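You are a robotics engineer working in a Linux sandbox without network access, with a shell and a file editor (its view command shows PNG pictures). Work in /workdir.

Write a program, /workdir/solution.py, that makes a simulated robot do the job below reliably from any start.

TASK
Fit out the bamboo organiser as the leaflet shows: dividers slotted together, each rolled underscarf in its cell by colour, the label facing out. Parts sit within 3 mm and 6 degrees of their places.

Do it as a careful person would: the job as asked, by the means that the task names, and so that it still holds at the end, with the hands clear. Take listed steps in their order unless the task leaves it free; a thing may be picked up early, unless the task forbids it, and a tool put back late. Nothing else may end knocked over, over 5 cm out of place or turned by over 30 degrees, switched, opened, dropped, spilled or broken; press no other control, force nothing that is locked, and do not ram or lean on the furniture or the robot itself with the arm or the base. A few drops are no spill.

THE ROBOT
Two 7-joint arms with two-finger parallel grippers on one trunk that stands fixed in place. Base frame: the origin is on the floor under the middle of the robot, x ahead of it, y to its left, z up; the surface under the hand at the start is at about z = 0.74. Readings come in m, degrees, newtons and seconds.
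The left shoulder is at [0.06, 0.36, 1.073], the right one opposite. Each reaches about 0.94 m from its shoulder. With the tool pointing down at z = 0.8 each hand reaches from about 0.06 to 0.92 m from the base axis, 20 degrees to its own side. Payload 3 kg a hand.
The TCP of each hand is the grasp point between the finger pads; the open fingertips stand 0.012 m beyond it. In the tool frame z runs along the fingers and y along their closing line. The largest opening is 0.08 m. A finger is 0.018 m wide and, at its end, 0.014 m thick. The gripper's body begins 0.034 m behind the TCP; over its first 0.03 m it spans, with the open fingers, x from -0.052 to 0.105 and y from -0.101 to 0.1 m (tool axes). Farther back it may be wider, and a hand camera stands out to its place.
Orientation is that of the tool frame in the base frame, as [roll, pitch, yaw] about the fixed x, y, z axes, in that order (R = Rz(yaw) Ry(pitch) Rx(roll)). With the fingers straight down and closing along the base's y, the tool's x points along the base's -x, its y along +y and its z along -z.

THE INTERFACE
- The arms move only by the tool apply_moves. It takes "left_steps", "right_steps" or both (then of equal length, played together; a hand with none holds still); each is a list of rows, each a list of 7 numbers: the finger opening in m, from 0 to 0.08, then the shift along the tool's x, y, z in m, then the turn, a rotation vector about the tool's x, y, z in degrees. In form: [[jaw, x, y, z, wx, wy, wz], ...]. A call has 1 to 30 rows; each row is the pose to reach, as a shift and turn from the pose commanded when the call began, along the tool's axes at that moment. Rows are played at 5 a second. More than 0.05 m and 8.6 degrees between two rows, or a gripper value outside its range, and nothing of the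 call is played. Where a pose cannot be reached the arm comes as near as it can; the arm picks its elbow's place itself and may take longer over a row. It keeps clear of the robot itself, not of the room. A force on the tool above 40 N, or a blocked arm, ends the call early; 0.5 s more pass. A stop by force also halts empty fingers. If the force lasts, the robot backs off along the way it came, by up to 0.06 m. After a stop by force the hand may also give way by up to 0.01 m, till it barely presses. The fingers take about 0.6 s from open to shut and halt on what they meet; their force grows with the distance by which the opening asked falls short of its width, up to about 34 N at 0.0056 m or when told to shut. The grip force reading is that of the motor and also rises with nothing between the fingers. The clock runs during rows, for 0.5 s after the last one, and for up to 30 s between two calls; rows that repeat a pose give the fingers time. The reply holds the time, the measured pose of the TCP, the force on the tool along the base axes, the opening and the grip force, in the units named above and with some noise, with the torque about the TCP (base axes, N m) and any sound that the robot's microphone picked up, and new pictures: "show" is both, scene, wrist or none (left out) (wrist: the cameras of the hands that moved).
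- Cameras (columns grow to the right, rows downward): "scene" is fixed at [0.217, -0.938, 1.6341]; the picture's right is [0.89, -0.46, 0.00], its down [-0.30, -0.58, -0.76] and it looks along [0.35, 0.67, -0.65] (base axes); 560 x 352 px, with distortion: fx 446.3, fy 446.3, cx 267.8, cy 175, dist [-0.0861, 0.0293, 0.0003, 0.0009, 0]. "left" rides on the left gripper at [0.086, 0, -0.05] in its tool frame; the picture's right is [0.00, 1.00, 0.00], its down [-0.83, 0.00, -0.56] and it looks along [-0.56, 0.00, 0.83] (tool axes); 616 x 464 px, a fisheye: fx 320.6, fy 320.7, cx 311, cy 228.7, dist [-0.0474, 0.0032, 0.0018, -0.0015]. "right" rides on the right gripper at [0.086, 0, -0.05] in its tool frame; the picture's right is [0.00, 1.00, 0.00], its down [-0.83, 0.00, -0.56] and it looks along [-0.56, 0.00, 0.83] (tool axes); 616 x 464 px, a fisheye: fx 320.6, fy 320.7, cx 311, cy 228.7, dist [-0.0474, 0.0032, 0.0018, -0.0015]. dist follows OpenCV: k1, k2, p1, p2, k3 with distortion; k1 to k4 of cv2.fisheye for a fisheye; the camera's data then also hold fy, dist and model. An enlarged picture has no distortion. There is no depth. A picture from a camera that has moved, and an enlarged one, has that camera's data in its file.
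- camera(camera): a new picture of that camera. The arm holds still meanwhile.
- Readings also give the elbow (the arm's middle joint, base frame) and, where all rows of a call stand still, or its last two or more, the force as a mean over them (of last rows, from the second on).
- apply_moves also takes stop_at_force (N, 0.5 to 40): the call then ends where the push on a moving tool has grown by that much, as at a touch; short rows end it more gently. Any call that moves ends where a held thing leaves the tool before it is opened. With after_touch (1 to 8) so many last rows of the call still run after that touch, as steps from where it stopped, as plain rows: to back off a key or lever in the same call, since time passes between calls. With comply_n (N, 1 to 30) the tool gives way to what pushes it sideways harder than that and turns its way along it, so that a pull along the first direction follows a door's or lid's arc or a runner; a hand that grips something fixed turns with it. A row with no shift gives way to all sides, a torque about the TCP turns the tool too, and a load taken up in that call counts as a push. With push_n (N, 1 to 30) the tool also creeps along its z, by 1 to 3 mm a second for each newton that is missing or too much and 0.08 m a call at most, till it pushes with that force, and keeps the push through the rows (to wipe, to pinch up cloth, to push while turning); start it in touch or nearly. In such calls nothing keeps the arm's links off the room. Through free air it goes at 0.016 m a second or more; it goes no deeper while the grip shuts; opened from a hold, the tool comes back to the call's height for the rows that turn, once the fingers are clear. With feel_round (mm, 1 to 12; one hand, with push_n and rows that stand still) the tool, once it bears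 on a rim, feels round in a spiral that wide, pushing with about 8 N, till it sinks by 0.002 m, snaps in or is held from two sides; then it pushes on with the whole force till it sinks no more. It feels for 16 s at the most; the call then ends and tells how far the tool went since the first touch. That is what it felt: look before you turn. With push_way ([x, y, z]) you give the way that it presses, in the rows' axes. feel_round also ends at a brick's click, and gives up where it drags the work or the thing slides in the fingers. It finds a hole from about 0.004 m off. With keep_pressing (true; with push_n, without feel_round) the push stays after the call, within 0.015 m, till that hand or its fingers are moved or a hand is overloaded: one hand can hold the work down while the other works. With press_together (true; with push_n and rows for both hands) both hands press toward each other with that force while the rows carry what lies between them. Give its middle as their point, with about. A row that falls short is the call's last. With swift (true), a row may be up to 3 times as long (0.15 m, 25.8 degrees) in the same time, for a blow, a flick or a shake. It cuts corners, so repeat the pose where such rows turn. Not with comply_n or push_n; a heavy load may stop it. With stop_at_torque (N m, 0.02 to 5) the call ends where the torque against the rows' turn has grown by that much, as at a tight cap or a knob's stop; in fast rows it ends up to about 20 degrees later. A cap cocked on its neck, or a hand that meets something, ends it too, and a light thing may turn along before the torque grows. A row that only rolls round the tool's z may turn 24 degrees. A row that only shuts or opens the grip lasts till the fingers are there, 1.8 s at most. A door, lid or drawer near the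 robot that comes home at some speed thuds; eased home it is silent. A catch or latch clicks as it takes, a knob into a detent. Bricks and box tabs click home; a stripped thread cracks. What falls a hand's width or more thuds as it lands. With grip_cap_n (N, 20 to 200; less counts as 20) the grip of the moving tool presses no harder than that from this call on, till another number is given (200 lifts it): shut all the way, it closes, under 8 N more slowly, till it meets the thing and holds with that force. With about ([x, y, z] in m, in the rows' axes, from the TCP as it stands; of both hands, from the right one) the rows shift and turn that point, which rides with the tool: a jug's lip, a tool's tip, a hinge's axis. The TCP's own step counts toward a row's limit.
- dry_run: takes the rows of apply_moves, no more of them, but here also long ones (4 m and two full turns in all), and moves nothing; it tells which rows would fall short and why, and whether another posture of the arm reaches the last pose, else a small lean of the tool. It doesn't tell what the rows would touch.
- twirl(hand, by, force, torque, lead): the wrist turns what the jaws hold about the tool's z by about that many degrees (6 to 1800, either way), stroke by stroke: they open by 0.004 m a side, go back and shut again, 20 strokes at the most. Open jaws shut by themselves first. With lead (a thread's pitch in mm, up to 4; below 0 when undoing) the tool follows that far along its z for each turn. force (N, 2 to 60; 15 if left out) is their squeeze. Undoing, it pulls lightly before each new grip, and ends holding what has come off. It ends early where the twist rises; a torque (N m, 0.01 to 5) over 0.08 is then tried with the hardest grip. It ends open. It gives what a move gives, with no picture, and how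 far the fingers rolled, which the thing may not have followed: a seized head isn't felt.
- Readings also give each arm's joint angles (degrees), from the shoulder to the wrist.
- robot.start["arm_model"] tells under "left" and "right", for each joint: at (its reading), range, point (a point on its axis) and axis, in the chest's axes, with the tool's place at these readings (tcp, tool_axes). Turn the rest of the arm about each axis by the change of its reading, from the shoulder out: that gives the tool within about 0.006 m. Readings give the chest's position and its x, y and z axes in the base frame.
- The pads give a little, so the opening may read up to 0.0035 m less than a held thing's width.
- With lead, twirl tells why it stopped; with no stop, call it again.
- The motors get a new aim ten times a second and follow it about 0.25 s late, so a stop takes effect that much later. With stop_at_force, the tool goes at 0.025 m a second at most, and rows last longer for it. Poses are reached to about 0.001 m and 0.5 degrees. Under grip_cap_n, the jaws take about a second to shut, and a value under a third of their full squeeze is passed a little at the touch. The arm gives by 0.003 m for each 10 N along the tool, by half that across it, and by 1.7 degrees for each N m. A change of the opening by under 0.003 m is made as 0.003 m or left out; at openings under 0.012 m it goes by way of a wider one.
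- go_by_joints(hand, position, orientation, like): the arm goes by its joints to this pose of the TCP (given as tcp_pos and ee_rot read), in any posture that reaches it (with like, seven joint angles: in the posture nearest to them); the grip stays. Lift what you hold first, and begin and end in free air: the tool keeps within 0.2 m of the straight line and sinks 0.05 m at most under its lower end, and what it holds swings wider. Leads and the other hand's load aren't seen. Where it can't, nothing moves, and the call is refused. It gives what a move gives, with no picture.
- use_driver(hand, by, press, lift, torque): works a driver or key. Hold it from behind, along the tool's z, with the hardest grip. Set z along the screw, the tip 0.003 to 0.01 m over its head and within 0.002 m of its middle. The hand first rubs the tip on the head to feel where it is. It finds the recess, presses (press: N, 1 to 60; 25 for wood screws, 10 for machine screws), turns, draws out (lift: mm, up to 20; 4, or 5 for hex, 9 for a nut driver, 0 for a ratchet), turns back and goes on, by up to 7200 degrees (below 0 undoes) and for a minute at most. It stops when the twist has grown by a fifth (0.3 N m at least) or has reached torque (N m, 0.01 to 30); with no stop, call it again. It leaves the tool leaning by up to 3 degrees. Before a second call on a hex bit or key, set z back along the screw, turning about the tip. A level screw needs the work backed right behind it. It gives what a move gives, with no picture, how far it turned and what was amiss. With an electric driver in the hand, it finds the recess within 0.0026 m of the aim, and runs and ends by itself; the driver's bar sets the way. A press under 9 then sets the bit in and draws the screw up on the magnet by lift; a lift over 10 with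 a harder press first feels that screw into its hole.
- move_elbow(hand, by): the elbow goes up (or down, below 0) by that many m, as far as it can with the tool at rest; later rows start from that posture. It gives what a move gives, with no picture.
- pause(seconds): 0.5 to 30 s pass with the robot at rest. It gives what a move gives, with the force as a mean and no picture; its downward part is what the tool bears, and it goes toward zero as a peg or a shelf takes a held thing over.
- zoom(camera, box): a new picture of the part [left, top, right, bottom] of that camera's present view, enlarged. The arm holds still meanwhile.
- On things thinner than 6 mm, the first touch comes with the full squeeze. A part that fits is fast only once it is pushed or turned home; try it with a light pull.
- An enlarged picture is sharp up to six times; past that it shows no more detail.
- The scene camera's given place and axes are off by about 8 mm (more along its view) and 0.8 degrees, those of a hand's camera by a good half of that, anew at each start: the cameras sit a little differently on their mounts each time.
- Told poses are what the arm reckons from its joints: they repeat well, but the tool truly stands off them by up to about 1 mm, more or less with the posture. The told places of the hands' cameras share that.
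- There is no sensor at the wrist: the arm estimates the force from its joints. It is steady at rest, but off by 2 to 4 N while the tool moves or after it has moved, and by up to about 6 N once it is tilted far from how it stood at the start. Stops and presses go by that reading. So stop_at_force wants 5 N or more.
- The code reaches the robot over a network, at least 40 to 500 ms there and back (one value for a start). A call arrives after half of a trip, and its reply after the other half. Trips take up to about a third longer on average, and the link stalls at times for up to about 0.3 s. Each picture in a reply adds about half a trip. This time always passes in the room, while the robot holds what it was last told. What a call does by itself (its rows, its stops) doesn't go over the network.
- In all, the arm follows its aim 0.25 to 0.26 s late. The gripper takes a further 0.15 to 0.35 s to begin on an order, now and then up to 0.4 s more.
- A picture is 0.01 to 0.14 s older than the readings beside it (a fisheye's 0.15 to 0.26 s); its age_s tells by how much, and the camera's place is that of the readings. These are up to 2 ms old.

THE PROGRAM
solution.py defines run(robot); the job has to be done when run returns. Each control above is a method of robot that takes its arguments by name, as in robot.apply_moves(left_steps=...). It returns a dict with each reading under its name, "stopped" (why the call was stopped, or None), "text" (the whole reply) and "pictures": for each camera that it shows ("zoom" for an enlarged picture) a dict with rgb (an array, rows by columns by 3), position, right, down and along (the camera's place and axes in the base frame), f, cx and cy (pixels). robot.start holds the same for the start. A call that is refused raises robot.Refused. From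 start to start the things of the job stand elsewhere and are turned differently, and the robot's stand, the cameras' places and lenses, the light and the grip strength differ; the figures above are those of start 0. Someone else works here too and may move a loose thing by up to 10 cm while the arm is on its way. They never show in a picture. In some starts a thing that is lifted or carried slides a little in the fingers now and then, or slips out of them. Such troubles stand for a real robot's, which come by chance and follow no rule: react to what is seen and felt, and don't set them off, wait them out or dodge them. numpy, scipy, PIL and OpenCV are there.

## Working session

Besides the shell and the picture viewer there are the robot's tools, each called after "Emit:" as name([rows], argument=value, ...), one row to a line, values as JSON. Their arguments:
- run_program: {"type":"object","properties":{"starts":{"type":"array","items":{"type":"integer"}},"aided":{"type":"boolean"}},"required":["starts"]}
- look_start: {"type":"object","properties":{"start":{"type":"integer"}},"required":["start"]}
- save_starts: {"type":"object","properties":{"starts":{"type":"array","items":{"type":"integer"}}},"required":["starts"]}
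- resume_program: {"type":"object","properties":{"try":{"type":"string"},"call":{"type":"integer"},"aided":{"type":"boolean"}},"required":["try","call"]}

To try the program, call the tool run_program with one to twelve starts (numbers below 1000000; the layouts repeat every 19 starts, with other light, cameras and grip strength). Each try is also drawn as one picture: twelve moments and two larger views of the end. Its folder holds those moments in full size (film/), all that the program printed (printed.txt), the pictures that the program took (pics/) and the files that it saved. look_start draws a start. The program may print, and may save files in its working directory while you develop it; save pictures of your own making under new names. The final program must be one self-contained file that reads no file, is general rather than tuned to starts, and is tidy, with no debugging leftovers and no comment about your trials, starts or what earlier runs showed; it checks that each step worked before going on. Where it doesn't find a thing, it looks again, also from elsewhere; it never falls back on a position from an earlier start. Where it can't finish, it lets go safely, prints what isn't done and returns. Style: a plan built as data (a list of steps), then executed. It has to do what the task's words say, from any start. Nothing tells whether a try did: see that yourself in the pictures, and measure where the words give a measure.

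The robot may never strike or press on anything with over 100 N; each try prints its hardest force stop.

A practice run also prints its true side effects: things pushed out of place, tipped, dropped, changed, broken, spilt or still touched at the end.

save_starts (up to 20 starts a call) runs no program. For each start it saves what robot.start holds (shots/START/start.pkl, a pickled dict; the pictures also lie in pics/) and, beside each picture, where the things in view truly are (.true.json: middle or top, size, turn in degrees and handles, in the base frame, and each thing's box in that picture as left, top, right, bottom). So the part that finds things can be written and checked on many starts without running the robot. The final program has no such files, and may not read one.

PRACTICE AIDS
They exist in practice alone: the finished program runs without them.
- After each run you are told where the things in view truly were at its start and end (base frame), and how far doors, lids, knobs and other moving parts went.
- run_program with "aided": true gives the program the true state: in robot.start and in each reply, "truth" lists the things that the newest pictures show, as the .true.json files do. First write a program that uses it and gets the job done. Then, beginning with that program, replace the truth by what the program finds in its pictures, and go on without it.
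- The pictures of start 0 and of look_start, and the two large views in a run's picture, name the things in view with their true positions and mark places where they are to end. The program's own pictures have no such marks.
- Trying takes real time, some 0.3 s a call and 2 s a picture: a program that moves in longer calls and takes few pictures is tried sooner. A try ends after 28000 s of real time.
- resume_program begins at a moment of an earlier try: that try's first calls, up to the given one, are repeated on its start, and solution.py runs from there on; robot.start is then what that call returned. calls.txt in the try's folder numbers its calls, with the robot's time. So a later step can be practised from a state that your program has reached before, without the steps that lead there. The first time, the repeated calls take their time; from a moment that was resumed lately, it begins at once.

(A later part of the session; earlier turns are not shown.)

```bash
cd /workdir; ls; cat build.sh; wc -l src/*; ls runs | tail -20; ls dev
```

```text
build.sh
dev
pics
runs
shots
solution.py
src
start0
t_sum.py
#!/bin/bash
cd /workdir
if [ "$1" = final ]; then cat src/[a-z]_*.py > solution.py; else cat src/[a-z]_*.py dev/wrap.py $2 > solution.py; fi
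python -c "import solution" && wc -l solution.py
   22 src/a_head.py
  102 src/b_geom.py
  179 src/c_arm.py
  303 src/d_vis.py
  133 src/e_things.py
  101 src/f_search.py
  213 src/g_table.py
  179 src/h_move.py
  317 src/i_job.py
 1549 total
015_start7
015_start9
016_start57
016_start59
016_start60
016_start62
016_start63
016_start64
016_start66
016_start67
016_start71
016_start72
017_start76
017_start77
017_start78
017_start79
017_start80
017_start81
017_start82
017_start83
ana1.py
ana2.py
base.py
cal.pkl
cases.py
collect.py
drop.py
ed.py
exp1.py
exp2.py
exp3.py
exp4.py
exp5.py
exp6.py
exp7.py
g1.py
g2.py
g3.py
hold.py
hunt.py
judge.py
kin.py
lay.py
mont.py
off.py
r1.py
r2.py
replay.py
s2.py
s3.py
s4.py
shots.py
showlog.py
sim.py
states.pkl
t1.py
t10.py
t11.py
t12.py
t13.py
t14.py
t15.py
t16.py
t17.py
t18.py
t19.py
t2.py
t20.py
t21.py
t22.py
t23.py
t24.py
t25.py
t26.py
t27.py
t28.py
t29.py
t3.py
t30.py
t31.py
t32.py
t33.py
t34.py
t35.py
t36.py
t37.py
t38.py
t39.py
t4.py
t40.py
t41.py
t42.py
t43.py
t44.py
t5.py
t6.py
t7.py
t8.py
t9.py
trace.py
unsure.py
vis0.py
wrap.py
x_cam.npy
x_plates.py
x_rolls.py
x_tcp.npy
```

```bash
cd /workdir; cat src/a_head.py src/b_geom.py src/c_arm.py
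```

```text
"""Fit out the bamboo organiser: four dividers, nine rolled underscarves and the label.

Lengths are in mm and angles in degrees. Poses are 4x4 matrices in the base frame. A hand's
frame lies at its TCP with x away from its camera, y along the closing line and z to the wrist.
"""
from contextlib import contextmanager, suppress
from dataclasses import dataclass, field, replace
from itertools import product

import cv2
import numpy as np
from numpy.linalg import inv, norm
from scipy.fft import fft2, ifft2
from scipy.ndimage import gaussian_filter1d, maximum_filter
from scipy.optimize import linear_sum_assignment
from scipy.spatial.transform import Rotation


class Setback(Exception):
    """A step did not work out; the text says what was seen or felt."""


# ---------------------------------------------------------------- geometry

UP = np.array([0.0, 0.0, 1.0])


def frame(x=0.0, y=0.0, z=0.0, yaw=0.0, pitch=0.0, roll=0.0):
    """A pose, or a stack of them where arrays are given. Positive pitch lifts the x axis."""
    x, y, z, yaw, pitch, roll = np.broadcast_arrays(x, y, z, yaw, pitch, roll)
    angles = np.stack([yaw, -pitch, roll], -1).reshape(-1, 3)
    pose = np.tile(np.eye(4), x.shape + (1, 1))
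    pose[..., :3, :3] = Rotation.from_euler("ZYX", angles, degrees=True).as_matrix().reshape(x.shape + (3, 3))
    pose[..., :3, 3] = np.stack([x, y, z], -1)
    return pose


def frames(*choices):
    """The stack of poses for all combinations of the choices for x, y, z, yaw, pitch and roll."""
    return frame(*np.array(list(product(*map(np.atleast_1d, choices))), float).T)


def numbers(pose):
    """The inverse of frame."""
    angles = Rotation.from_matrix(pose[..., :3, :3]).as_euler("ZYX", degrees=True) * [1, -1, 1]
    return np.concatenate([pose[..., :3, 3], angles], -1)


def transform(pose, points):
    return np.asarray(points, float) @ np.swapaxes(pose[..., :3, :3], -1, -2) + (
        pose[:3, 3] if pose.ndim == 2 else pose[:, None, :3, 3])


def unit(vectors):
    return vectors / np.maximum(norm(vectors, axis=-1, keepdims=True), 1e-12)


def wrap(angle, period=360.0):
    return (angle + period / 2) % period - period / 2


def angle_between(a, b):
    return np.degrees(np.arccos(np.clip((unit(a) * unit(b)).sum(-1), -1, 1)))


def face_normals(directions):
    i, j = np.triu_indices(directions.shape[-2], 1)
    return unit(np.cross(directions[..., i, :], directions[..., j, :]) + [0, 0, 1e-9])


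@dataclass
class Solid:
    """Convex pieces, each spanned from its centre by half-lengths along shared directions."""
    centres: np.ndarray
    halves: np.ndarray
    directions: np.ndarray = field(default_factory=lambda: np.eye(3))

    @staticmethod
    def blocks(*spans):
        spans = np.array(spans, float).reshape(-1, 3, 2)
        return Solid(spans.mean(2), np.ptp(spans, axis=2) / 2)

    @staticmethod
    def cylinder(radius, height):
        turn = np.radians(np.arange(0, 180, 30))
        directions = np.vstack([np.c_[np.cos(turn), np.sin(turn), np.zeros(6)], [0, 0, 1]])
        return Solid(np.zeros((1, 3)), np.array([[radius * np.tan(np.pi / 12)] * 6 + [height / 2]]), directions)

    def at(self, pose):
        return Solid(transform(pose, self.centres), self.halves, self.directions @ pose[:3, :3].T)

    def gaps(self, poses, others, enough=40.0):
        """For this solid carried to each pose, its least gap to the others (by separating axes)."""
        result = np.full(len(poses), enough)
        centres = transform(poses, self.centres)
        directions = self.directions @ np.swapaxes(poses[:, :3, :3], 1, 2)
        radii = norm(self.halves, axis=1) * (1 if len(self.directions) == 3 else 1.6)
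        for other in others:
            spread = other.halves @ abs(other.directions)
            outside = np.maximum(abs(centres[:, :, None] - other.centres) - spread, 0)
            near = (norm(outside, axis=-1) - radii[:, None]).min((1, 2)) < result
            if not near.any():
                continue
            theirs = np.broadcast_to(other.directions, (near.sum(),) + other.directions.shape)
            axes = np.swapaxes(face_normals(np.concatenate([directions[near], theirs], 1)), 1, 2)
            apart = abs((centres[near] @ axes)[:, :, None] - (other.centres @ axes)[:, None])
            apart -= (self.halves @ abs(directions[near] @ axes))[:, :, None]
            apart -= (other.halves @ abs(theirs @ axes))[:, None]
            result[near] = np.minimum(result[near], apart.max(-1).min((1, 2)))
        return result

    def entry(self, eye, rays, grown=0.0):
        """At which multiple of each ray from the eye this solid begins; infinite where the ray misses it."""
        axes = face_normals(self.directions).T
        half = self.halves @ abs(self.directions @ axes) + grown
        start, way = (eye - self.centres) @ axes, (rays @ axes)[:, None] + 1e-9
        ends = (-half - start) / way, (half - start) / way
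        enter = np.minimum(*ends).max(-1).clip(0)
        return np.where(enter < np.maximum(*ends).min(-1), enter, np.inf).min(1)

    def hides(self, points, eye, grown=0.0):
        return self.entry(eye, points - eye, grown) < 1


# ---------------------------------------------------------------- the arms

TOOL_TO_HAND = np.diag([-1.0, 1.0, -1.0])
CAMERA_IN_HAND = np.array([-86.0, 0.0, 50.0])
WIDEST = 80.0


def hand_solid(jaw, with_camera=True):
    fingers = [(-wide, wide, side * jaw / 2, side * (jaw / 2 + thick), low, high) for side in (-1, 1)
               for wide, thick, low, high in ((9, 14, -12, 6), (10, 20, 6, 15), (11, 27, 15, 34))]
    rest = [(25, 52, -20, 20, 36, 75), (-105, -25, -18, 18, 36, 92), (-30, 30, -90, 90, 110, 160), (-56, 56, -56, 56, 110, 300)]
    return Solid.blocks(*fingers, (-27, 27, -102, 102, 34, 110), *(rest if with_camera else []))


class Link:
    """The robot's controls, keeping the newest readings."""

    def __init__(self, robot):
        self.robot, self.readings = robot, robot.start

    def call(self, control, **arguments):
        try:
            reply = getattr(self.robot, control)(**arguments)
        except self.robot.Refused as refusal:
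            raise Setback(f"{control} was refused: {refusal}") from refusal
        if "left_tcp_pos" in reply:
            self.readings = reply
        return reply


class Arm:
    def __init__(self, link, side):
        self.link, self.side = link, side
        self.jaw = WIDEST
        self.held = None
        self.mount, self.tint = np.zeros(6), np.zeros(3)
        self.elbow_limit = 400.0
        start = link.robot.start
        model, axes = start["arm_model"][side], np.array(start["chest axes"])
        chest = np.array(start["chest position"])
        self.joints_then, self.limits = np.array(model["at"]), np.array(model["range"])
        self.pivots = (np.array(model["point"]) @ axes + chest) * 1000
        self.axes = unit(np.array(model["axis"]) @ axes)
        self.tcp_then = (np.array(model["tcp"]) @ axes + chest) * 1000
        self.hand_then = (np.array(model["tool_axes"]) @ axes).T @ TOOL_TO_HAND
        self.sense = np.sign(self.axes[0, 2])
        self.rest = frame(440, self.pivots[0, 1], 1180)

    def reading(self, name):
        return np.array(self.link.readings[f"{self.side}_{name}"])

    @property
    def pose(self):
        pose = frame(*self.reading("tcp_pos") * 1000)
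        pose[:3, :3] = Rotation.from_euler("xyz", self.reading("ee_rot"), degrees=True).as_matrix() @ TOOL_TO_HAND
        return pose

    @property
    def width(self):
        return float(self.reading("width")) * 1000

    def bearing(self, points):
        return np.degrees(np.arctan2(points[..., 1] - self.pivots[0, 1], points[..., 0] - self.pivots[0, 0]))

    def numbers(self, poses):
        """As numbers(), with the yaw that lies within the travel of the last joint."""
        values = numbers(poses)
        middle = self.bearing(values) - self.sense * self.limits[6].mean()
        values[..., 3] = middle + wrap(values[..., 3] - middle)
        return values

    def forward(self, joints):
        turn, shift = np.tile(np.eye(3), (len(joints), 1, 1)), np.zeros((len(joints), 3))
        pivots, axes = [], []
        for pivot, axis, angle in zip(self.pivots, self.axes, np.radians(joints - self.joints_then).T):
            pivots.append(turn @ pivot + shift)
            axes.append(turn @ axis)
            turn = turn @ Rotation.from_rotvec(angle[:, None] * axis).as_matrix()
            shift = pivots[-1] - turn @ pivot
        return turn @ self.tcp_then + shift, turn @ self.hand_then, np.stack(pivots, 1), np.stack(axes, 1)

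    def solve(self, poses, joints, free, rounds):
        """Joints for the poses by least motion of the free ones, and the room that they have left."""
        joints = joints.copy()
        for _ in range(rounds):
            tcp, hand, pivots, axes = self.forward(joints)
            twist = Rotation.from_matrix(poses[:, :3, :3] @ np.swapaxes(hand, 1, 2)).as_rotvec()
            error = np.c_[poses[:, :3, 3] - tcp, 300 * twist]
            slopes = np.concatenate([np.cross(axes, tcp[:, None] - pivots), 300 * axes], 2)[:, free]
            step = (slopes @ np.linalg.solve(np.swapaxes(slopes, 1, 2) @ slopes + 30 * np.eye(6), error[..., None]))[..., 0]
            joints[:, free] += np.degrees(step / np.maximum(1, abs(step).max(1, keepdims=True) / 0.35))
        room = np.minimum(joints - self.limits[:, 0], self.limits[:, 1] - joints)
        room[:, 3] = np.minimum(room[:, 3] + 5, joints[:, 3] - 30)
        fine = (norm(error, axis=1) < 3) & (pivots[:, 3, 1] < self.elbow_limit)
        return joints, np.where(fine, room.min(1), -1.0)

    def posture(self, poses):
        """The joints that reach each pose with the elbow up, and their room in degrees."""
        values = self.numbers(poses)
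        joints = np.tile([0.0, 25, 0, 115, 0, 40, 0], (len(poses), 1))
        joints[:, 0] = self.sense * self.bearing(values)
        joints[:, 6] = joints[:, 0] - self.sense * values[:, 3]
        return self.solve(poses, joints, [0, 1, 3, 4, 5, 6], 14)

    def rows_in_hand(self, path):
        """How many poses of the path the arm follows before its drifting elbow has to be set up again."""
        joints = self.reading("joint angles")[None]
        for count, pose in enumerate(path):
            joints, room = self.solve(pose[None], joints, list(range(7)), 4)
            if room[0] < 3 or abs(joints[0, 2]) > 35:
                return count
        return len(path)

    def set_elbow_up(self):
        self.link.call("go_by_joints", hand=self.side, position=self.reading("tcp_pos").tolist(),
                       orientation=self.reading("ee_rot").tolist(), like=self.posture(self.pose[None])[0][0].tolist())

    def path(self, stops, stride, turn):
        """Poses from the present one through the stops, at most a stride and a turn apart."""
        values = self.numbers(np.array([self.pose, *stops]))
        legs = []
        for a, b in zip(values, values[1:]):
            count = max(norm((b - a)[:3]) / stride, abs(b - a)[3:].sum() / turn, 1)
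            legs.append(np.linspace(a, b, int(np.ceil(count)) + 1)[1:])
        return frame(*np.vstack(legs).T)

    def play(self, path, guard=None):
        """One call of rows. True if the guard force ended it."""
        steps = inv(self.pose) @ path
        turns = Rotation.from_matrix(steps[:, :3, :3]).as_rotvec(degrees=True) @ TOOL_TO_HAND
        rows = np.c_[np.full(len(path), self.jaw / 1000), steps[:, :3, 3] @ TOOL_TO_HAND / 1000, turns]
        stopped = self.link.call("apply_moves", **{f"{self.side}_steps": rows.tolist()},
                                 **({"stop_at_force": guard} if guard else {}))["stopped"]
        if stopped and "left the tool" in stopped:
            self.lose_hold()
        self.check_hold()
        if stopped and not (guard and "force" in stopped):
            raise Setback(stopped)
        if not stopped and norm(self.pose[:3, 3] - path[-1, :3, 3]) > 8:
            raise Setback(f"the {self.side} hand fell short of its aim")
        return bool(stopped)

    def check_hold(self):
        if self.held and self.width < self.held.width / 2:
            self.lose_hold()

    def lose_hold(self):
        lost, self.held = self.held, None
        lost.part.pose, lost.part.sure = self.pose @ lost.pose, False
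        raise Setback(f"the {lost.part.name} is no longer between the fingers")

    def move(self, *stops, stride=20.0, turn=5.0, guard=None):
        """Go straight through the stops. True if the guard force ended the move."""
        path = self.path(stops, stride, turn)
        return any(self.play(path[first:first + 30], guard) for first in range(0, len(path), 30))

    def sweep(self, *stops):
        """A long move through free air, which keeps the elbow from swinging out."""
        path = self.path(stops, *((25.0, 6.0) if self.held else (42.0, 7.8)))
        while len(path):
            count = self.rows_in_hand(path[:30])
            if count < len(path[:30]) and abs(self.reading("joint angles")[2]) > 6:
                self.set_elbow_up()
                count = self.rows_in_hand(path[:30])
            if not count:
                raise Setback(f"the {self.side} arm has no room to go on")
            self.play(path[:count])
            path = path[count:]

    def stay(self, jaw=None, **options):
        self.jaw = self.jaw if jaw is None else jaw
        reply = self.link.call("apply_moves", **{f"{self.side}_steps": [[self.jaw / 1000, 0, 0, 0, 0, 0, 0]]}, **options)
        self.check_hold()
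        return reply

    def look(self):
        return View(self.stay(show="wrist")["pictures"][self.side], self)
```

```bash
cd /workdir; cat src/d_vis.py src/e_things.py
```

```text
# ---------------------------------------------------------------- seeing

class Outline:
    """Sample points on a shape's edges, each with its direction and the normals of the two faces there.

    A crease shows when either face is turned to the eye, any other edge only as a contour.
    """

    def __init__(self, edges, spacing=4.0):
        self.edges, rows = edges, []
        for a, b, first, second, crease in edges:
            a, b = np.array(a, float), np.array(b, float)
            count = max(1, round(norm(b - a) / spacing)) if norm(b - a) > 4.5 or spacing > 3 else 3
            for share in (np.arange(count) + 0.5) / count:
                rows.append([a + share * (b - a), unit(b - a), first, second, [crease] * 3])
        rows = np.array(rows, float)
        self.points, self.ways, self.normals, self.crease = rows[:, 0], rows[:, 1], rows[:, 2:4], rows[:, 4, 0] > 0

    def shown(self, eye):
        first, second = ((normals * (eye - self.points)).sum(-1) > 0 for normals in np.swapaxes(self.normals, 0, 1))
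        return np.where(self.crease, first | second, first != second)


def block_edges(spans, crease=False):
    edges, axes = [], np.eye(3)
    for k, i, j in product(range(3), (0, 1), (0, 1)):
        u, v = (k + 1) % 3, (k + 2) % 3
        corner = axes[u] * spans[2 * u + i] + axes[v] * spans[2 * v + j]
        edges.append((corner + axes[k] * spans[2 * k], corner + axes[k] * spans[2 * k + 1],
                      axes[u] * (2 * i - 1), axes[v] * (2 * j - 1), crease))
    return edges


def drawn_edges(corners, normal):
    return [(a, b, normal, normal, True) for a, b in zip(corners, corners[1:])]


def moved_edges(edges, pose):
    return [(*transform(pose, [a, b]), pose[:3, :3] @ first, pose[:3, :3] @ second, crease)
            for a, b, first, second, crease in edges]


def rectangle_edges(half_x, half_y, z):
    return drawn_edges([(i * half_x, j * half_y, z) for i, j in ((1, 1), (-1, 1), (-1, -1), (1, -1), (1, 1))], UP)


def ring(radius, z, sides=40):
    turn = np.linspace(0, 2 * np.pi, sides + 1)
    return np.c_[radius * np.cos(turn), radius * np.sin(turn), np.full(sides + 1, z)]


def cylinder_edges(radius, height, bevel, sides, crease):
    """The sides and both shoulders of a cylinder with bevelled ends; the upper one may be a crease."""
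    corners, shoulder = ring(1, 0, sides), UP * (height / 2 - bevel)
    facets, edges = unit(corners[1:] + corners[:-1]), []
    for a, b, out, following in zip(corners * radius, corners[1:] * radius, facets, np.roll(facets, -1, 0)):
        edges += [(a + shoulder, b + shoulder, out, unit(out + UP), crease), (a - shoulder, b - shoulder, out, unit(out - UP), False),
                  (b - shoulder, b + shoulder, out, following, False)]
    return edges


class View:
    """A hand camera's picture with the pose that it was taken from."""

    def __init__(self, picture, arm):
        self.arm, self.hand = arm, arm.pose
        u, _, v = np.linalg.svd(np.array([picture["right"], picture["down"], picture["along"]]).T)
        self.told = frame(*transform(self.hand, CAMERA_IN_HAND))
        self.told[:3, :3] = u @ v
        self.focal = np.array([picture["f"], picture.get("fy", picture["f"])])
        self.centre = np.array([picture["cx"], picture["cy"]])
        self.lens = np.r_[np.asarray(picture["dist"])[::-1], 1.0]
        self.log = np.log(cv2.GaussianBlur(picture["rgb"].astype(np.float32), (0, 0), 0.7) + 8)
        self.width = arm.width
        self.masked = None

    @property
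    def camera(self):
        return self.told @ frame(*self.arm.mount)

    def pixels(self, points):
        """Where points given in the camera's frame appear."""
        across = np.maximum(norm(points[..., :2], axis=-1), 1e-9)
        angle = np.minimum(np.arctan2(across, points[..., 2]), 1.3)
        return points[..., :2] * (angle * np.polyval(self.lens, angle ** 2) / across)[..., None] * self.focal + self.centre

    def project(self, points):
        return self.pixels(transform(inv(self.camera), points))

    def rays(self, pixels):
        flat = (pixels - self.centre) / self.focal
        angle = radius = norm(flat, axis=-1, keepdims=True).clip(1e-9, 1.15)
        for _ in range(6):
            angle = radius / np.polyval(self.lens, angle ** 2)
        return np.concatenate([unit(flat) * np.sin(angle), np.cos(angle)], -1) @ self.camera[:3, :3].T

    def grid(self):
        """The middles of the picture's blocks of four by four pixels."""
        return np.mgrid[1.5:self.log.shape[1]:4, 1.5:self.log.shape[0]:4].T

    def clear(self, pixels):
        """Which pixels lie within the lens's circle and beside the hand itself."""
        if self.masked is None or not np.array_equal(self.masked[0], self.arm.mount):
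            grid, eye = self.grid(), self.camera[:3, 3]
            hand = hand_solid(self.width, with_camera=False).at(self.hand)
            free = ~hand.hides(eye + 200 * self.rays(grid.reshape(-1, 2)), eye, 1.0).reshape(grid.shape[:2])
            free &= norm(grid - self.centre, axis=-1) < 300
            free = cv2.erode(free.astype(np.uint8), np.ones((3, 3)), borderValue=0)
            self.masked = self.arm.mount.copy(), free > 0
        free = self.masked[1]
        return free[(pixels[..., 1] // 4).astype(int).clip(0, free.shape[0] - 1),
                    (pixels[..., 0] // 4).astype(int).clip(0, free.shape[1] - 1)]

    def sees(self, points, solids=()):
        seen = self.clear(self.project(points))
        near = ~seen & (norm(points - self.hand[:3, 3], axis=1) < 45)
        if near.any():
            seen[near] = ~hand_solid(self.width, False).at(self.hand).hides(points[near], self.camera[:3, 3], -0.6)
        for solid in solids:
            if seen.any():
                seen[seen] = ~solid.hides(points[seen], self.camera[:3, 3], 0.7)
        return seen

    def sample(self, pixels):
        """The picture's logarithm at these pixels."""
        flat = pixels.reshape(-1, 2).astype(np.float32)
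        rows = np.pad(flat, ((0, -len(flat) % 1024 + 1024), (0, 0))).reshape(-1, 1024, 2)
        values = cv2.remap(self.log, rows, None, cv2.INTER_LINEAR, borderMode=cv2.BORDER_REPLICATE)
        return values.reshape(-1, 3)[:len(flat)].reshape(pixels.shape[:-1] + (3,))

    def profiles(self, pixels, normals, reach):
        """The strength of edges that lie across each normal, at every half pixel out to the reach."""
        offsets = np.arange(-2 * reach, 2 * reach + 1)[:, None, None] / 2
        along = np.arange(-2.0, 3.0)[:, None] * (normals[:, ::-1] * [-1, 1])[:, None, None]
        strips = np.exp(self.sample(pixels[:, None, None] + offsets * normals[:, None, None] + along)).mean(2)
        return 2 * norm(gaussian_filter1d(strips, 1.0, axis=1, order=1) / gaussian_filter1d(strips, 10.0, axis=1), axis=2)


def views_by(arm, views):
    return [view for view in views if view.arm is arm]


def saturate(strength):
    return strength / (strength + 0.07)


def edge_field(picture):
    """Each pixel's edge as a complex number: its strength, at twice its angle from the rows toward the columns."""
    slope = cv2.Sobel(picture, cv2.CV_32F, 1, 0) + 1j * cv2.Sobel(picture, cv2.CV_32F, 0, 1)
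    doubled = -(slope ** 2).sum(-1) / 16
    return np.exp(1j * np.angle(doubled)) * saturate(np.sqrt(abs(doubled))) ** 2


def smoothed(picture, width):
    return gaussian_filter1d(gaussian_filter1d(picture, width, axis=0), width, axis=1)


@dataclass
class Fit:
    shift: np.ndarray
    support: float
    count: int
    error: np.ndarray


def fit(views, outline, relative, spread, solids=(), search=True):
    """Find the shift for which the outline lies on the edges in the pictures.

    relative(shift, view) is the outline's pose in the view's camera frame, and spread is how far
    each number of the shift may be expected to be off. Support is the share of the edges found.
    """
    spread = np.asarray(spread, float)
    free = np.flatnonzero(spread)
    shift = np.zeros(len(spread))

    def measure(reach=None):
        parts = []
        for view in views:
            pose = relative(shift, view)
            chosen = outline.shown(inv(pose)[:3, 3])
            chosen[chosen] = view.sees(transform(view.camera @ pose, outline.points[chosen]), solids)
            points = outline.points[chosen]
            pixels = view.pixels(transform(pose, points))
            ways = unit(view.pixels(transform(pose, points + 0.2 * outline.ways[chosen])) - pixels)
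            normals = ways[:, ::-1] * [-1, 1]
            slopes = [((view.pixels(transform(relative(shift + 0.01 * nudge, view), points)) - pixels) * normals).sum(1)
                      for nudge in np.diag(spread)[free]]
            parts.append((view, pixels, normals, 100 * np.transpose(slopes)))
        slopes = np.vstack([part[3] for part in parts])
        if len(slopes) < 6:
            return slopes, None
        reach = reach or int(np.clip(2.5 * np.percentile(norm(slopes, axis=1), 97), 4, 45))
        return slopes, np.vstack([view.profiles(pixels, normals, reach) for view, pixels, normals, _ in parts])

    for width in (1.0, 0.25) if search else ():
        slopes, profiles = measure(None if width == 1 else 8)
        if profiles is not None:
            shift[free] += best_shift(saturate(profiles), slopes * width) * width * spread[free]
    for _ in range(3):
        slopes, profiles = measure(4)
        if profiles is None:
            return Fit(shift, 0.0, 0, spread)
        offsets, strengths = nearest_peaks(profiles)
        step, prior = np.zeros(len(free)), shift[free] / spread[free]
        for scale in (1.0, 0.6, 0.4, 0.4):
            weights = saturate(strengths) ** 2 / (1 + ((offsets - slopes @ step) / scale) ** 2) ** 2
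            information = slopes.T @ (weights[:, None] * slopes) + np.eye(len(free))
            step = np.linalg.solve(information, slopes.T @ (weights * offsets) - prior)
        shift[free] += step * spread[free]
    found = (abs(offsets - slopes @ step) < 0.9) * np.clip(strengths / 0.06 - 0.3, 0, 1)
    error = spread.copy()
    error[free] *= np.sqrt(np.diag(inv(information)))
    return Fit(shift, float(found.mean()), len(found), error)


def best_shift(profiles, slopes):
    """Search ever more narrowly for the shift that puts the most edge strength under the samples."""
    random = np.random.default_rng(0)
    keep = random.permutation(len(slopes))[:400]
    profiles, slopes = profiles[keep], slopes[keep]
    middle, size = profiles.shape[1] // 2, slopes.shape[1]
    weights = norm(slopes, axis=1) / norm(slopes, axis=1).sum()
    typical = weights @ norm(slopes, axis=1)
    trials = np.vstack([np.zeros(size), 1.2 * random.standard_normal((2500, size))])
    for width in (0.3, 0.15, 0.08, 0.04, 0.02):
        smooth = gaussian_filter1d(profiles, max(0.5, width * typical), axis=1)
        smooth -= gaussian_filter1d(profiles, 6 + 2 * width * typical, axis=1)
        smooth[:, [0, -1]] = 0
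        columns = np.rint(middle + 2 * trials @ slopes.T).astype(int).clip(0, 2 * middle)
        scores = smooth[np.arange(len(slopes)), columns] @ weights * (1 - 0.01 * (trials ** 2).sum(1))
        best = trials[np.argsort(-scores)[:40]]
        trials = np.vstack([best, np.repeat(best, 30, 0) + 0.7 * width * random.standard_normal((1200, size))])
    return best[0]


def nearest_peaks(profiles):
    """For each profile, the offset in pixels and the strength of the edge that lies nearest its middle."""
    offsets = (np.arange(profiles.shape[1]) - profiles.shape[1] // 2)[1:-1] / 2
    left, here, right = profiles[:, :-2], profiles[:, 1:-1], profiles[:, 2:]
    peaks = here * ((here > left) & (here >= right))
    rows, best = np.arange(len(here)), np.argmax(saturate(peaks) * np.exp(-offsets ** 2 / 5), 1)
    fine = (left - right)[rows, best] / np.minimum((left + right - 2 * here)[rows, best], -1e-9)
    return offsets[best] + fine.clip(-1, 1) / 4, peaks[rows, best]


def locate(views, outline, pose, spread, solids=(), search=True, about=None):
    """Fit an outline's pose near a guess. The spread is for x, y, z, yaw, pitch and roll of the frame
    given as about; by default that has the base's axes and lies at the guess."""
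    about = frame(*pose[:3, 3]) if about is None else about
    rest = inv(about) @ pose
    result = fit(views, outline, lambda shift, view: inv(view.camera) @ about @ frame(*shift) @ rest, spread, solids, search)
    return about @ frame(*result.shift) @ rest, result


def colour_at(view, points, solids=()):
    """The typical colour at these points as logarithms, or None where most of them are hidden."""
    seen = view.sees(points, solids)
    return np.median(view.sample(view.project(points[seen])), 0) - view.arm.tint if seen.mean() > 0.5 else None


def colour_distance(a, b):
    """How unlike two colours are; brightness counts for less than hue."""
    brighter = (a - b).mean(-1, keepdims=True)
    return norm(a - b - 0.86 * brighter, axis=-1)


class Level:
    """The pictures laid onto a level plane, where the edges that lie at its height agree."""

    STEP = 2.0

    def __init__(self, views, height, area):
        self.height, self.corner = height, np.array([area[0], area[2]], float)
        grid = np.moveaxis(np.mgrid[area[0]:area[1]:self.STEP, area[2]:area[3]:self.STEP], 0, -1)
        self.points = np.dstack([grid, np.full(grid.shape[:2], height)])
        edges, weight = 0, 0.5
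        for view in views:
            pixels = view.project(self.points)
            steep = unit(view.camera[:3, 3] - self.points)[..., 2]
            seen = view.clear(pixels) * np.clip(4 * steep - 1.4, 0, 1)
            edges, weight = edges + seen * edge_field(view.sample(pixels)), weight + seen
        self.edges = smoothed(edges / weight, 0.7)

    def find(self, outline, yaws, count=1, apart=30.0):
        """The best places for an outline's level edges at this height, as (score, x, y, yaw)."""
        top = abs(outline.points[:, 2] - outline.points[:, 2].max()) < 3
        top &= abs(outline.ways[:, 2]) < 0.1
        border = int(norm(outline.points[top, :2], axis=1).max() / self.STEP)
        shape = [cv2.getOptimalDFTSize(n + border) for n in self.edges.shape]
        spectrum = fft2(self.edges.astype(np.complex64), shape)
        scores = []
        for yaw in yaws:
            turn = frame(yaw=yaw)
            cells = np.rint(transform(turn, outline.points[top])[:, :2] / self.STEP).astype(int)
            ways = transform(turn, outline.ways[top])
            stencil = np.zeros(shape, np.complex64)
            np.add.at(stencil, tuple((cells % shape).T), (ways[:, 1] + 1j * ways[:, 0]) ** 2 / top.sum())
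            scores.append(ifft2(spectrum * np.conj(fft2(stencil))).real[:self.edges.shape[0], :self.edges.shape[1]])
        best, turn = np.max(scores, 0), np.argmax(scores, 0)
        peaks = np.argwhere((best == maximum_filter(best, int(2 * apart / self.STEP) + 1)) & (best > 0.02))
        return sorted(((float(best[i, j]), *self.points[i, j, :2], yaws[turn[i, j]]) for i, j in peaks), reverse=True)[:count]


# ---------------------------------------------------------------- the things

TABLE = 740.0
RIM = 50.0
HOLDER = 36.0


@dataclass
class Grip:
    """The hand's pose in a part's frame, the width between the pads, how awkward it is, and how much
    deeper the fingertips feel for what the part lies on."""
    pose: np.ndarray
    width: float
    cost: float = 0.0
    deeper: float = 0.0

    @property
    def upright(self):
        return self.pose[2, 2] > 0.8


@dataclass(eq=False)
class Kind:
    """A shape. That of a part also has a coarse sketch, marks that show its colour, the turns that leave it
    unchanged, its grips, and its play once it is in its place."""
    solid: Solid
    outline: Outline
    sketch: Outline = None
    marks: np.ndarray = None
    turns: np.ndarray = None
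    grips: list = None
    play: tuple = None

    def underside(self, pose):
        solid = self.solid.at(pose)
        return (solid.centres[:, 2] - solid.halves @ abs(solid.directions[:, 2])).min()


@dataclass(eq=False)
class Thing:
    name: str
    kind: Kind
    colour: tuple = None
    home: "Thing" = None
    pose: np.ndarray = None
    sure: bool = False

    @property
    def solid(self):
        return self.kind.solid.at(self.pose)


@dataclass
class Hold:
    """A part with its pose in the hand's frame. Where that is in doubt, the part is better taken anew."""
    part: Thing
    pose: np.ndarray
    width: float
    doubtful: bool = False

    @property
    def grip(self):
        return Grip(inv(self.pose), self.width)


def plate_sketch(half_length, half_height, slots=()):
    corners = [(i * half_length, 0, j * half_height) for i, j in ((1, 1), (-1, 1), (-1, -1), (1, -1), (1, 1))]
    lines = [*zip(corners, corners[1:]), *(((x, 0, 0), (x, 0, z)) for x, z in slots)]
    return Outline([(a, b, (0, 1, 0), (0, -1, 0), True) for a, b in lines], 9.0)


def divider_kind(length, strips, slots):
    """A divider has a dark strip along its top. It is taken by its faces, or by its edges where it lies flat."""
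    half = length / 2
    edges = [edge for edge in block_edges((-half, half, -2, 2, -15, 18)) if edge[0][0] == edge[1][0] and edge[0][2] < 0]
    edges += [edge for edge in block_edges((5 - half, half - 5, -2, 2, -20, 18)) if edge[0][0] != edge[1][0] and edge[0][2] < 0]
    for start, end in strips:
        edges += block_edges((start, end, -2.07, 2.07, 18, 20))
    marks = np.array([(x, 0, 19) for start, end in strips for x in np.arange(start + 5, end, 15)])
    grips = [Grip(frame(78 - half + aside, 0, 15, 0, pitch), 4, abs(pitch) / 5 + aside / 10)
             for aside in (0, 55) for pitch in (0, -10, -20, 10)]
    grips += [Grip(frame(78 - half + aside, 0, 22), 4, 8 + aside / 10) for aside in (0, 55)]
    grips += [Grip(frame(x, 12.5 * side, roll=-90 * side), 40, 5, 7) for x in (-60, -15, 15, 60) for side in (-1, 1)]
    return Kind(Solid.blocks((-half, half, -2, 2, -20, 20)), Outline(edges, 3.0), plate_sketch(half, 20, slots), marks,
                frames(0, 0, 0, (0, 180), 0, 0), grips, (0.4, 0.7, 4, 0.4, 3, 0))


LONG = divider_kind(187, [(-93.2, -36.3), (-27.7, 27.7), (36.3, 93.2)], [(-32, 20), (32, 20)])
SHORT = divider_kind(160, [(-79.7, 79.7)], [(-27.5, -20), (27.5, -20)])
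LABEL = Kind(Solid.blocks((-30, 30, -0.75, 0.75, -23, 23)), Outline(block_edges((-30, 30, -0.75, 0.75, -23, 23), True), 2.0),
             plate_sketch(30, 23), np.array(list(product((-24, -8, 8, 24), [0], (-17, 17)))), frames(0, 0, 0, 0, 0, 0),
             [Grip(frame(yaw=yaw) @ frame(29.5, 0, 24), 1.5) for yaw in (0, 180)], (1.5, 1, 4, 1, 5, 3))
ROLL = Kind(Solid.cylinder(22.5, 68), Outline(cylinder_edges(23.1, 68, 5.1, 40, True)),
            Outline(cylinder_edges(23.5, 68, 3, 12, False), 14.0), np.array(list(product((-9, 9), (-9, 9), (-22, 22)))),
            frames(0, 0, 0, range(0, 360, 10), 0, (0, 180)),
            [*(Grip(frame(0, 0, 27, 0, pitch), 45, abs(pitch) / 10) for pitch in (0, -15, -30, 10, 20, 30)),
             Grip(frame(pitch=90), 45), Grip(frame(roll=90), 68, 3)], (3, 3, 0, 0, 0, 0))
BOX = Kind(Solid.blocks((-102, 102, -88.5, 88.5, 0, 8), (-102, 102, -88.5, -80.5, 0, 50), (-102, 102, 80.5, 88.5, 0, 50),
                        (-102, -94, -88.5, 88.5, 0, 50), (94, 102, -88.5, 88.5, 0, 50), (-35, 35, -94, -88, 9, 36)),
           Outline(rectangle_edges(102, 88.5, 50) + rectangle_edges(94, 80.5, 50)))

RACK_SLOTS = {"first long divider": (LONG, frame(0, 76, 25)), "second long divider": (LONG, frame(0, 38, 25)),
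              "first short divider": (SHORT, frame(0, 0, 25)), "second short divider": (SHORT, frame(0, -38, 25)),
              "label": (LABEL, frame(0, -76, 28))}
RACK = Kind(Solid.blocks((-25, 25, -92, 92, 0, 5), (-25, 25, -92, -78, 0, 17), (-25, 25, 79, 92, 0, 17),
                         *((-25, 25, y + 3, y + 35, 0, 17) for y in (-76, -38, 0, 38))),
            Outline(rectangle_edges(25, 92, 17)))

SHEET_LEAN = frame(pitch=-26.8)
SHEET = Kind(Solid(transform(SHEET_LEAN, [[0, 0, 150]]) + [90, 0, 0], np.array([[100.0, 216, 155]]),
                   np.array([[1, 0, 0], [0, 1, 0], SHEET_LEAN[:3, 2]])),
             Outline(moved_edges(drawn_edges([(0, 210, 297), (0, 210, 0), (0, -210, 0), (0, -210, 297)], [-1, 0, 0]),
                                 SHEET_LEAN), 6.0))

COLOURS = {"white": (0.49, 0.61, 0.56), "tan": (0.40, 0.39, 0.18), "brown": (-0.21, -0.33, -0.48),
           "pink": (0.42, 0.30, 0.31), "red": (0.18, -0.38, -0.36), "purple": (-0.13, -0.22, 0.13),
           "green": (-0.32, 0.04, -0.24), "blue": (-0.36, -0.07, 0.23), "black": (-0.47, -0.34, -0.34)}
STRIP_COLOUR, CARD_COLOUR = (-0.95, -1.0, -1.1), (0.3, 0.35, 0.25)
ROLL_RIM = Outline(drawn_edges(ring(22, 0), UP))
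ROLL_END = np.array([(x, y, 33.0) for x, y in product(range(-15, 16, 3), repeat=2) if x * x + y * y < 260])

LEAFLET = {"second long divider": frame(0, 27.5, 28), "first long divider": frame(0, -27.5, 28),
           "second short divider": frame(32, 0, 28, 90), "first short divider": frame(-32, 0, 28, 90),
           **{f"{colour} roll": frame(x, y, 42)
              for y, row in ((55, ("green", "blue", "black")), (0, ("pink", "red", "purple")), (-55, ("white", "tan", "brown")))
              for x, colour in zip((-64, 0, 64), row)},
           "label": frame(0, -90.3, 35)}


def line(length):
    return Outline(drawn_edges([(0, -length / 2, 0), (0, length / 2, 0)], UP))
```

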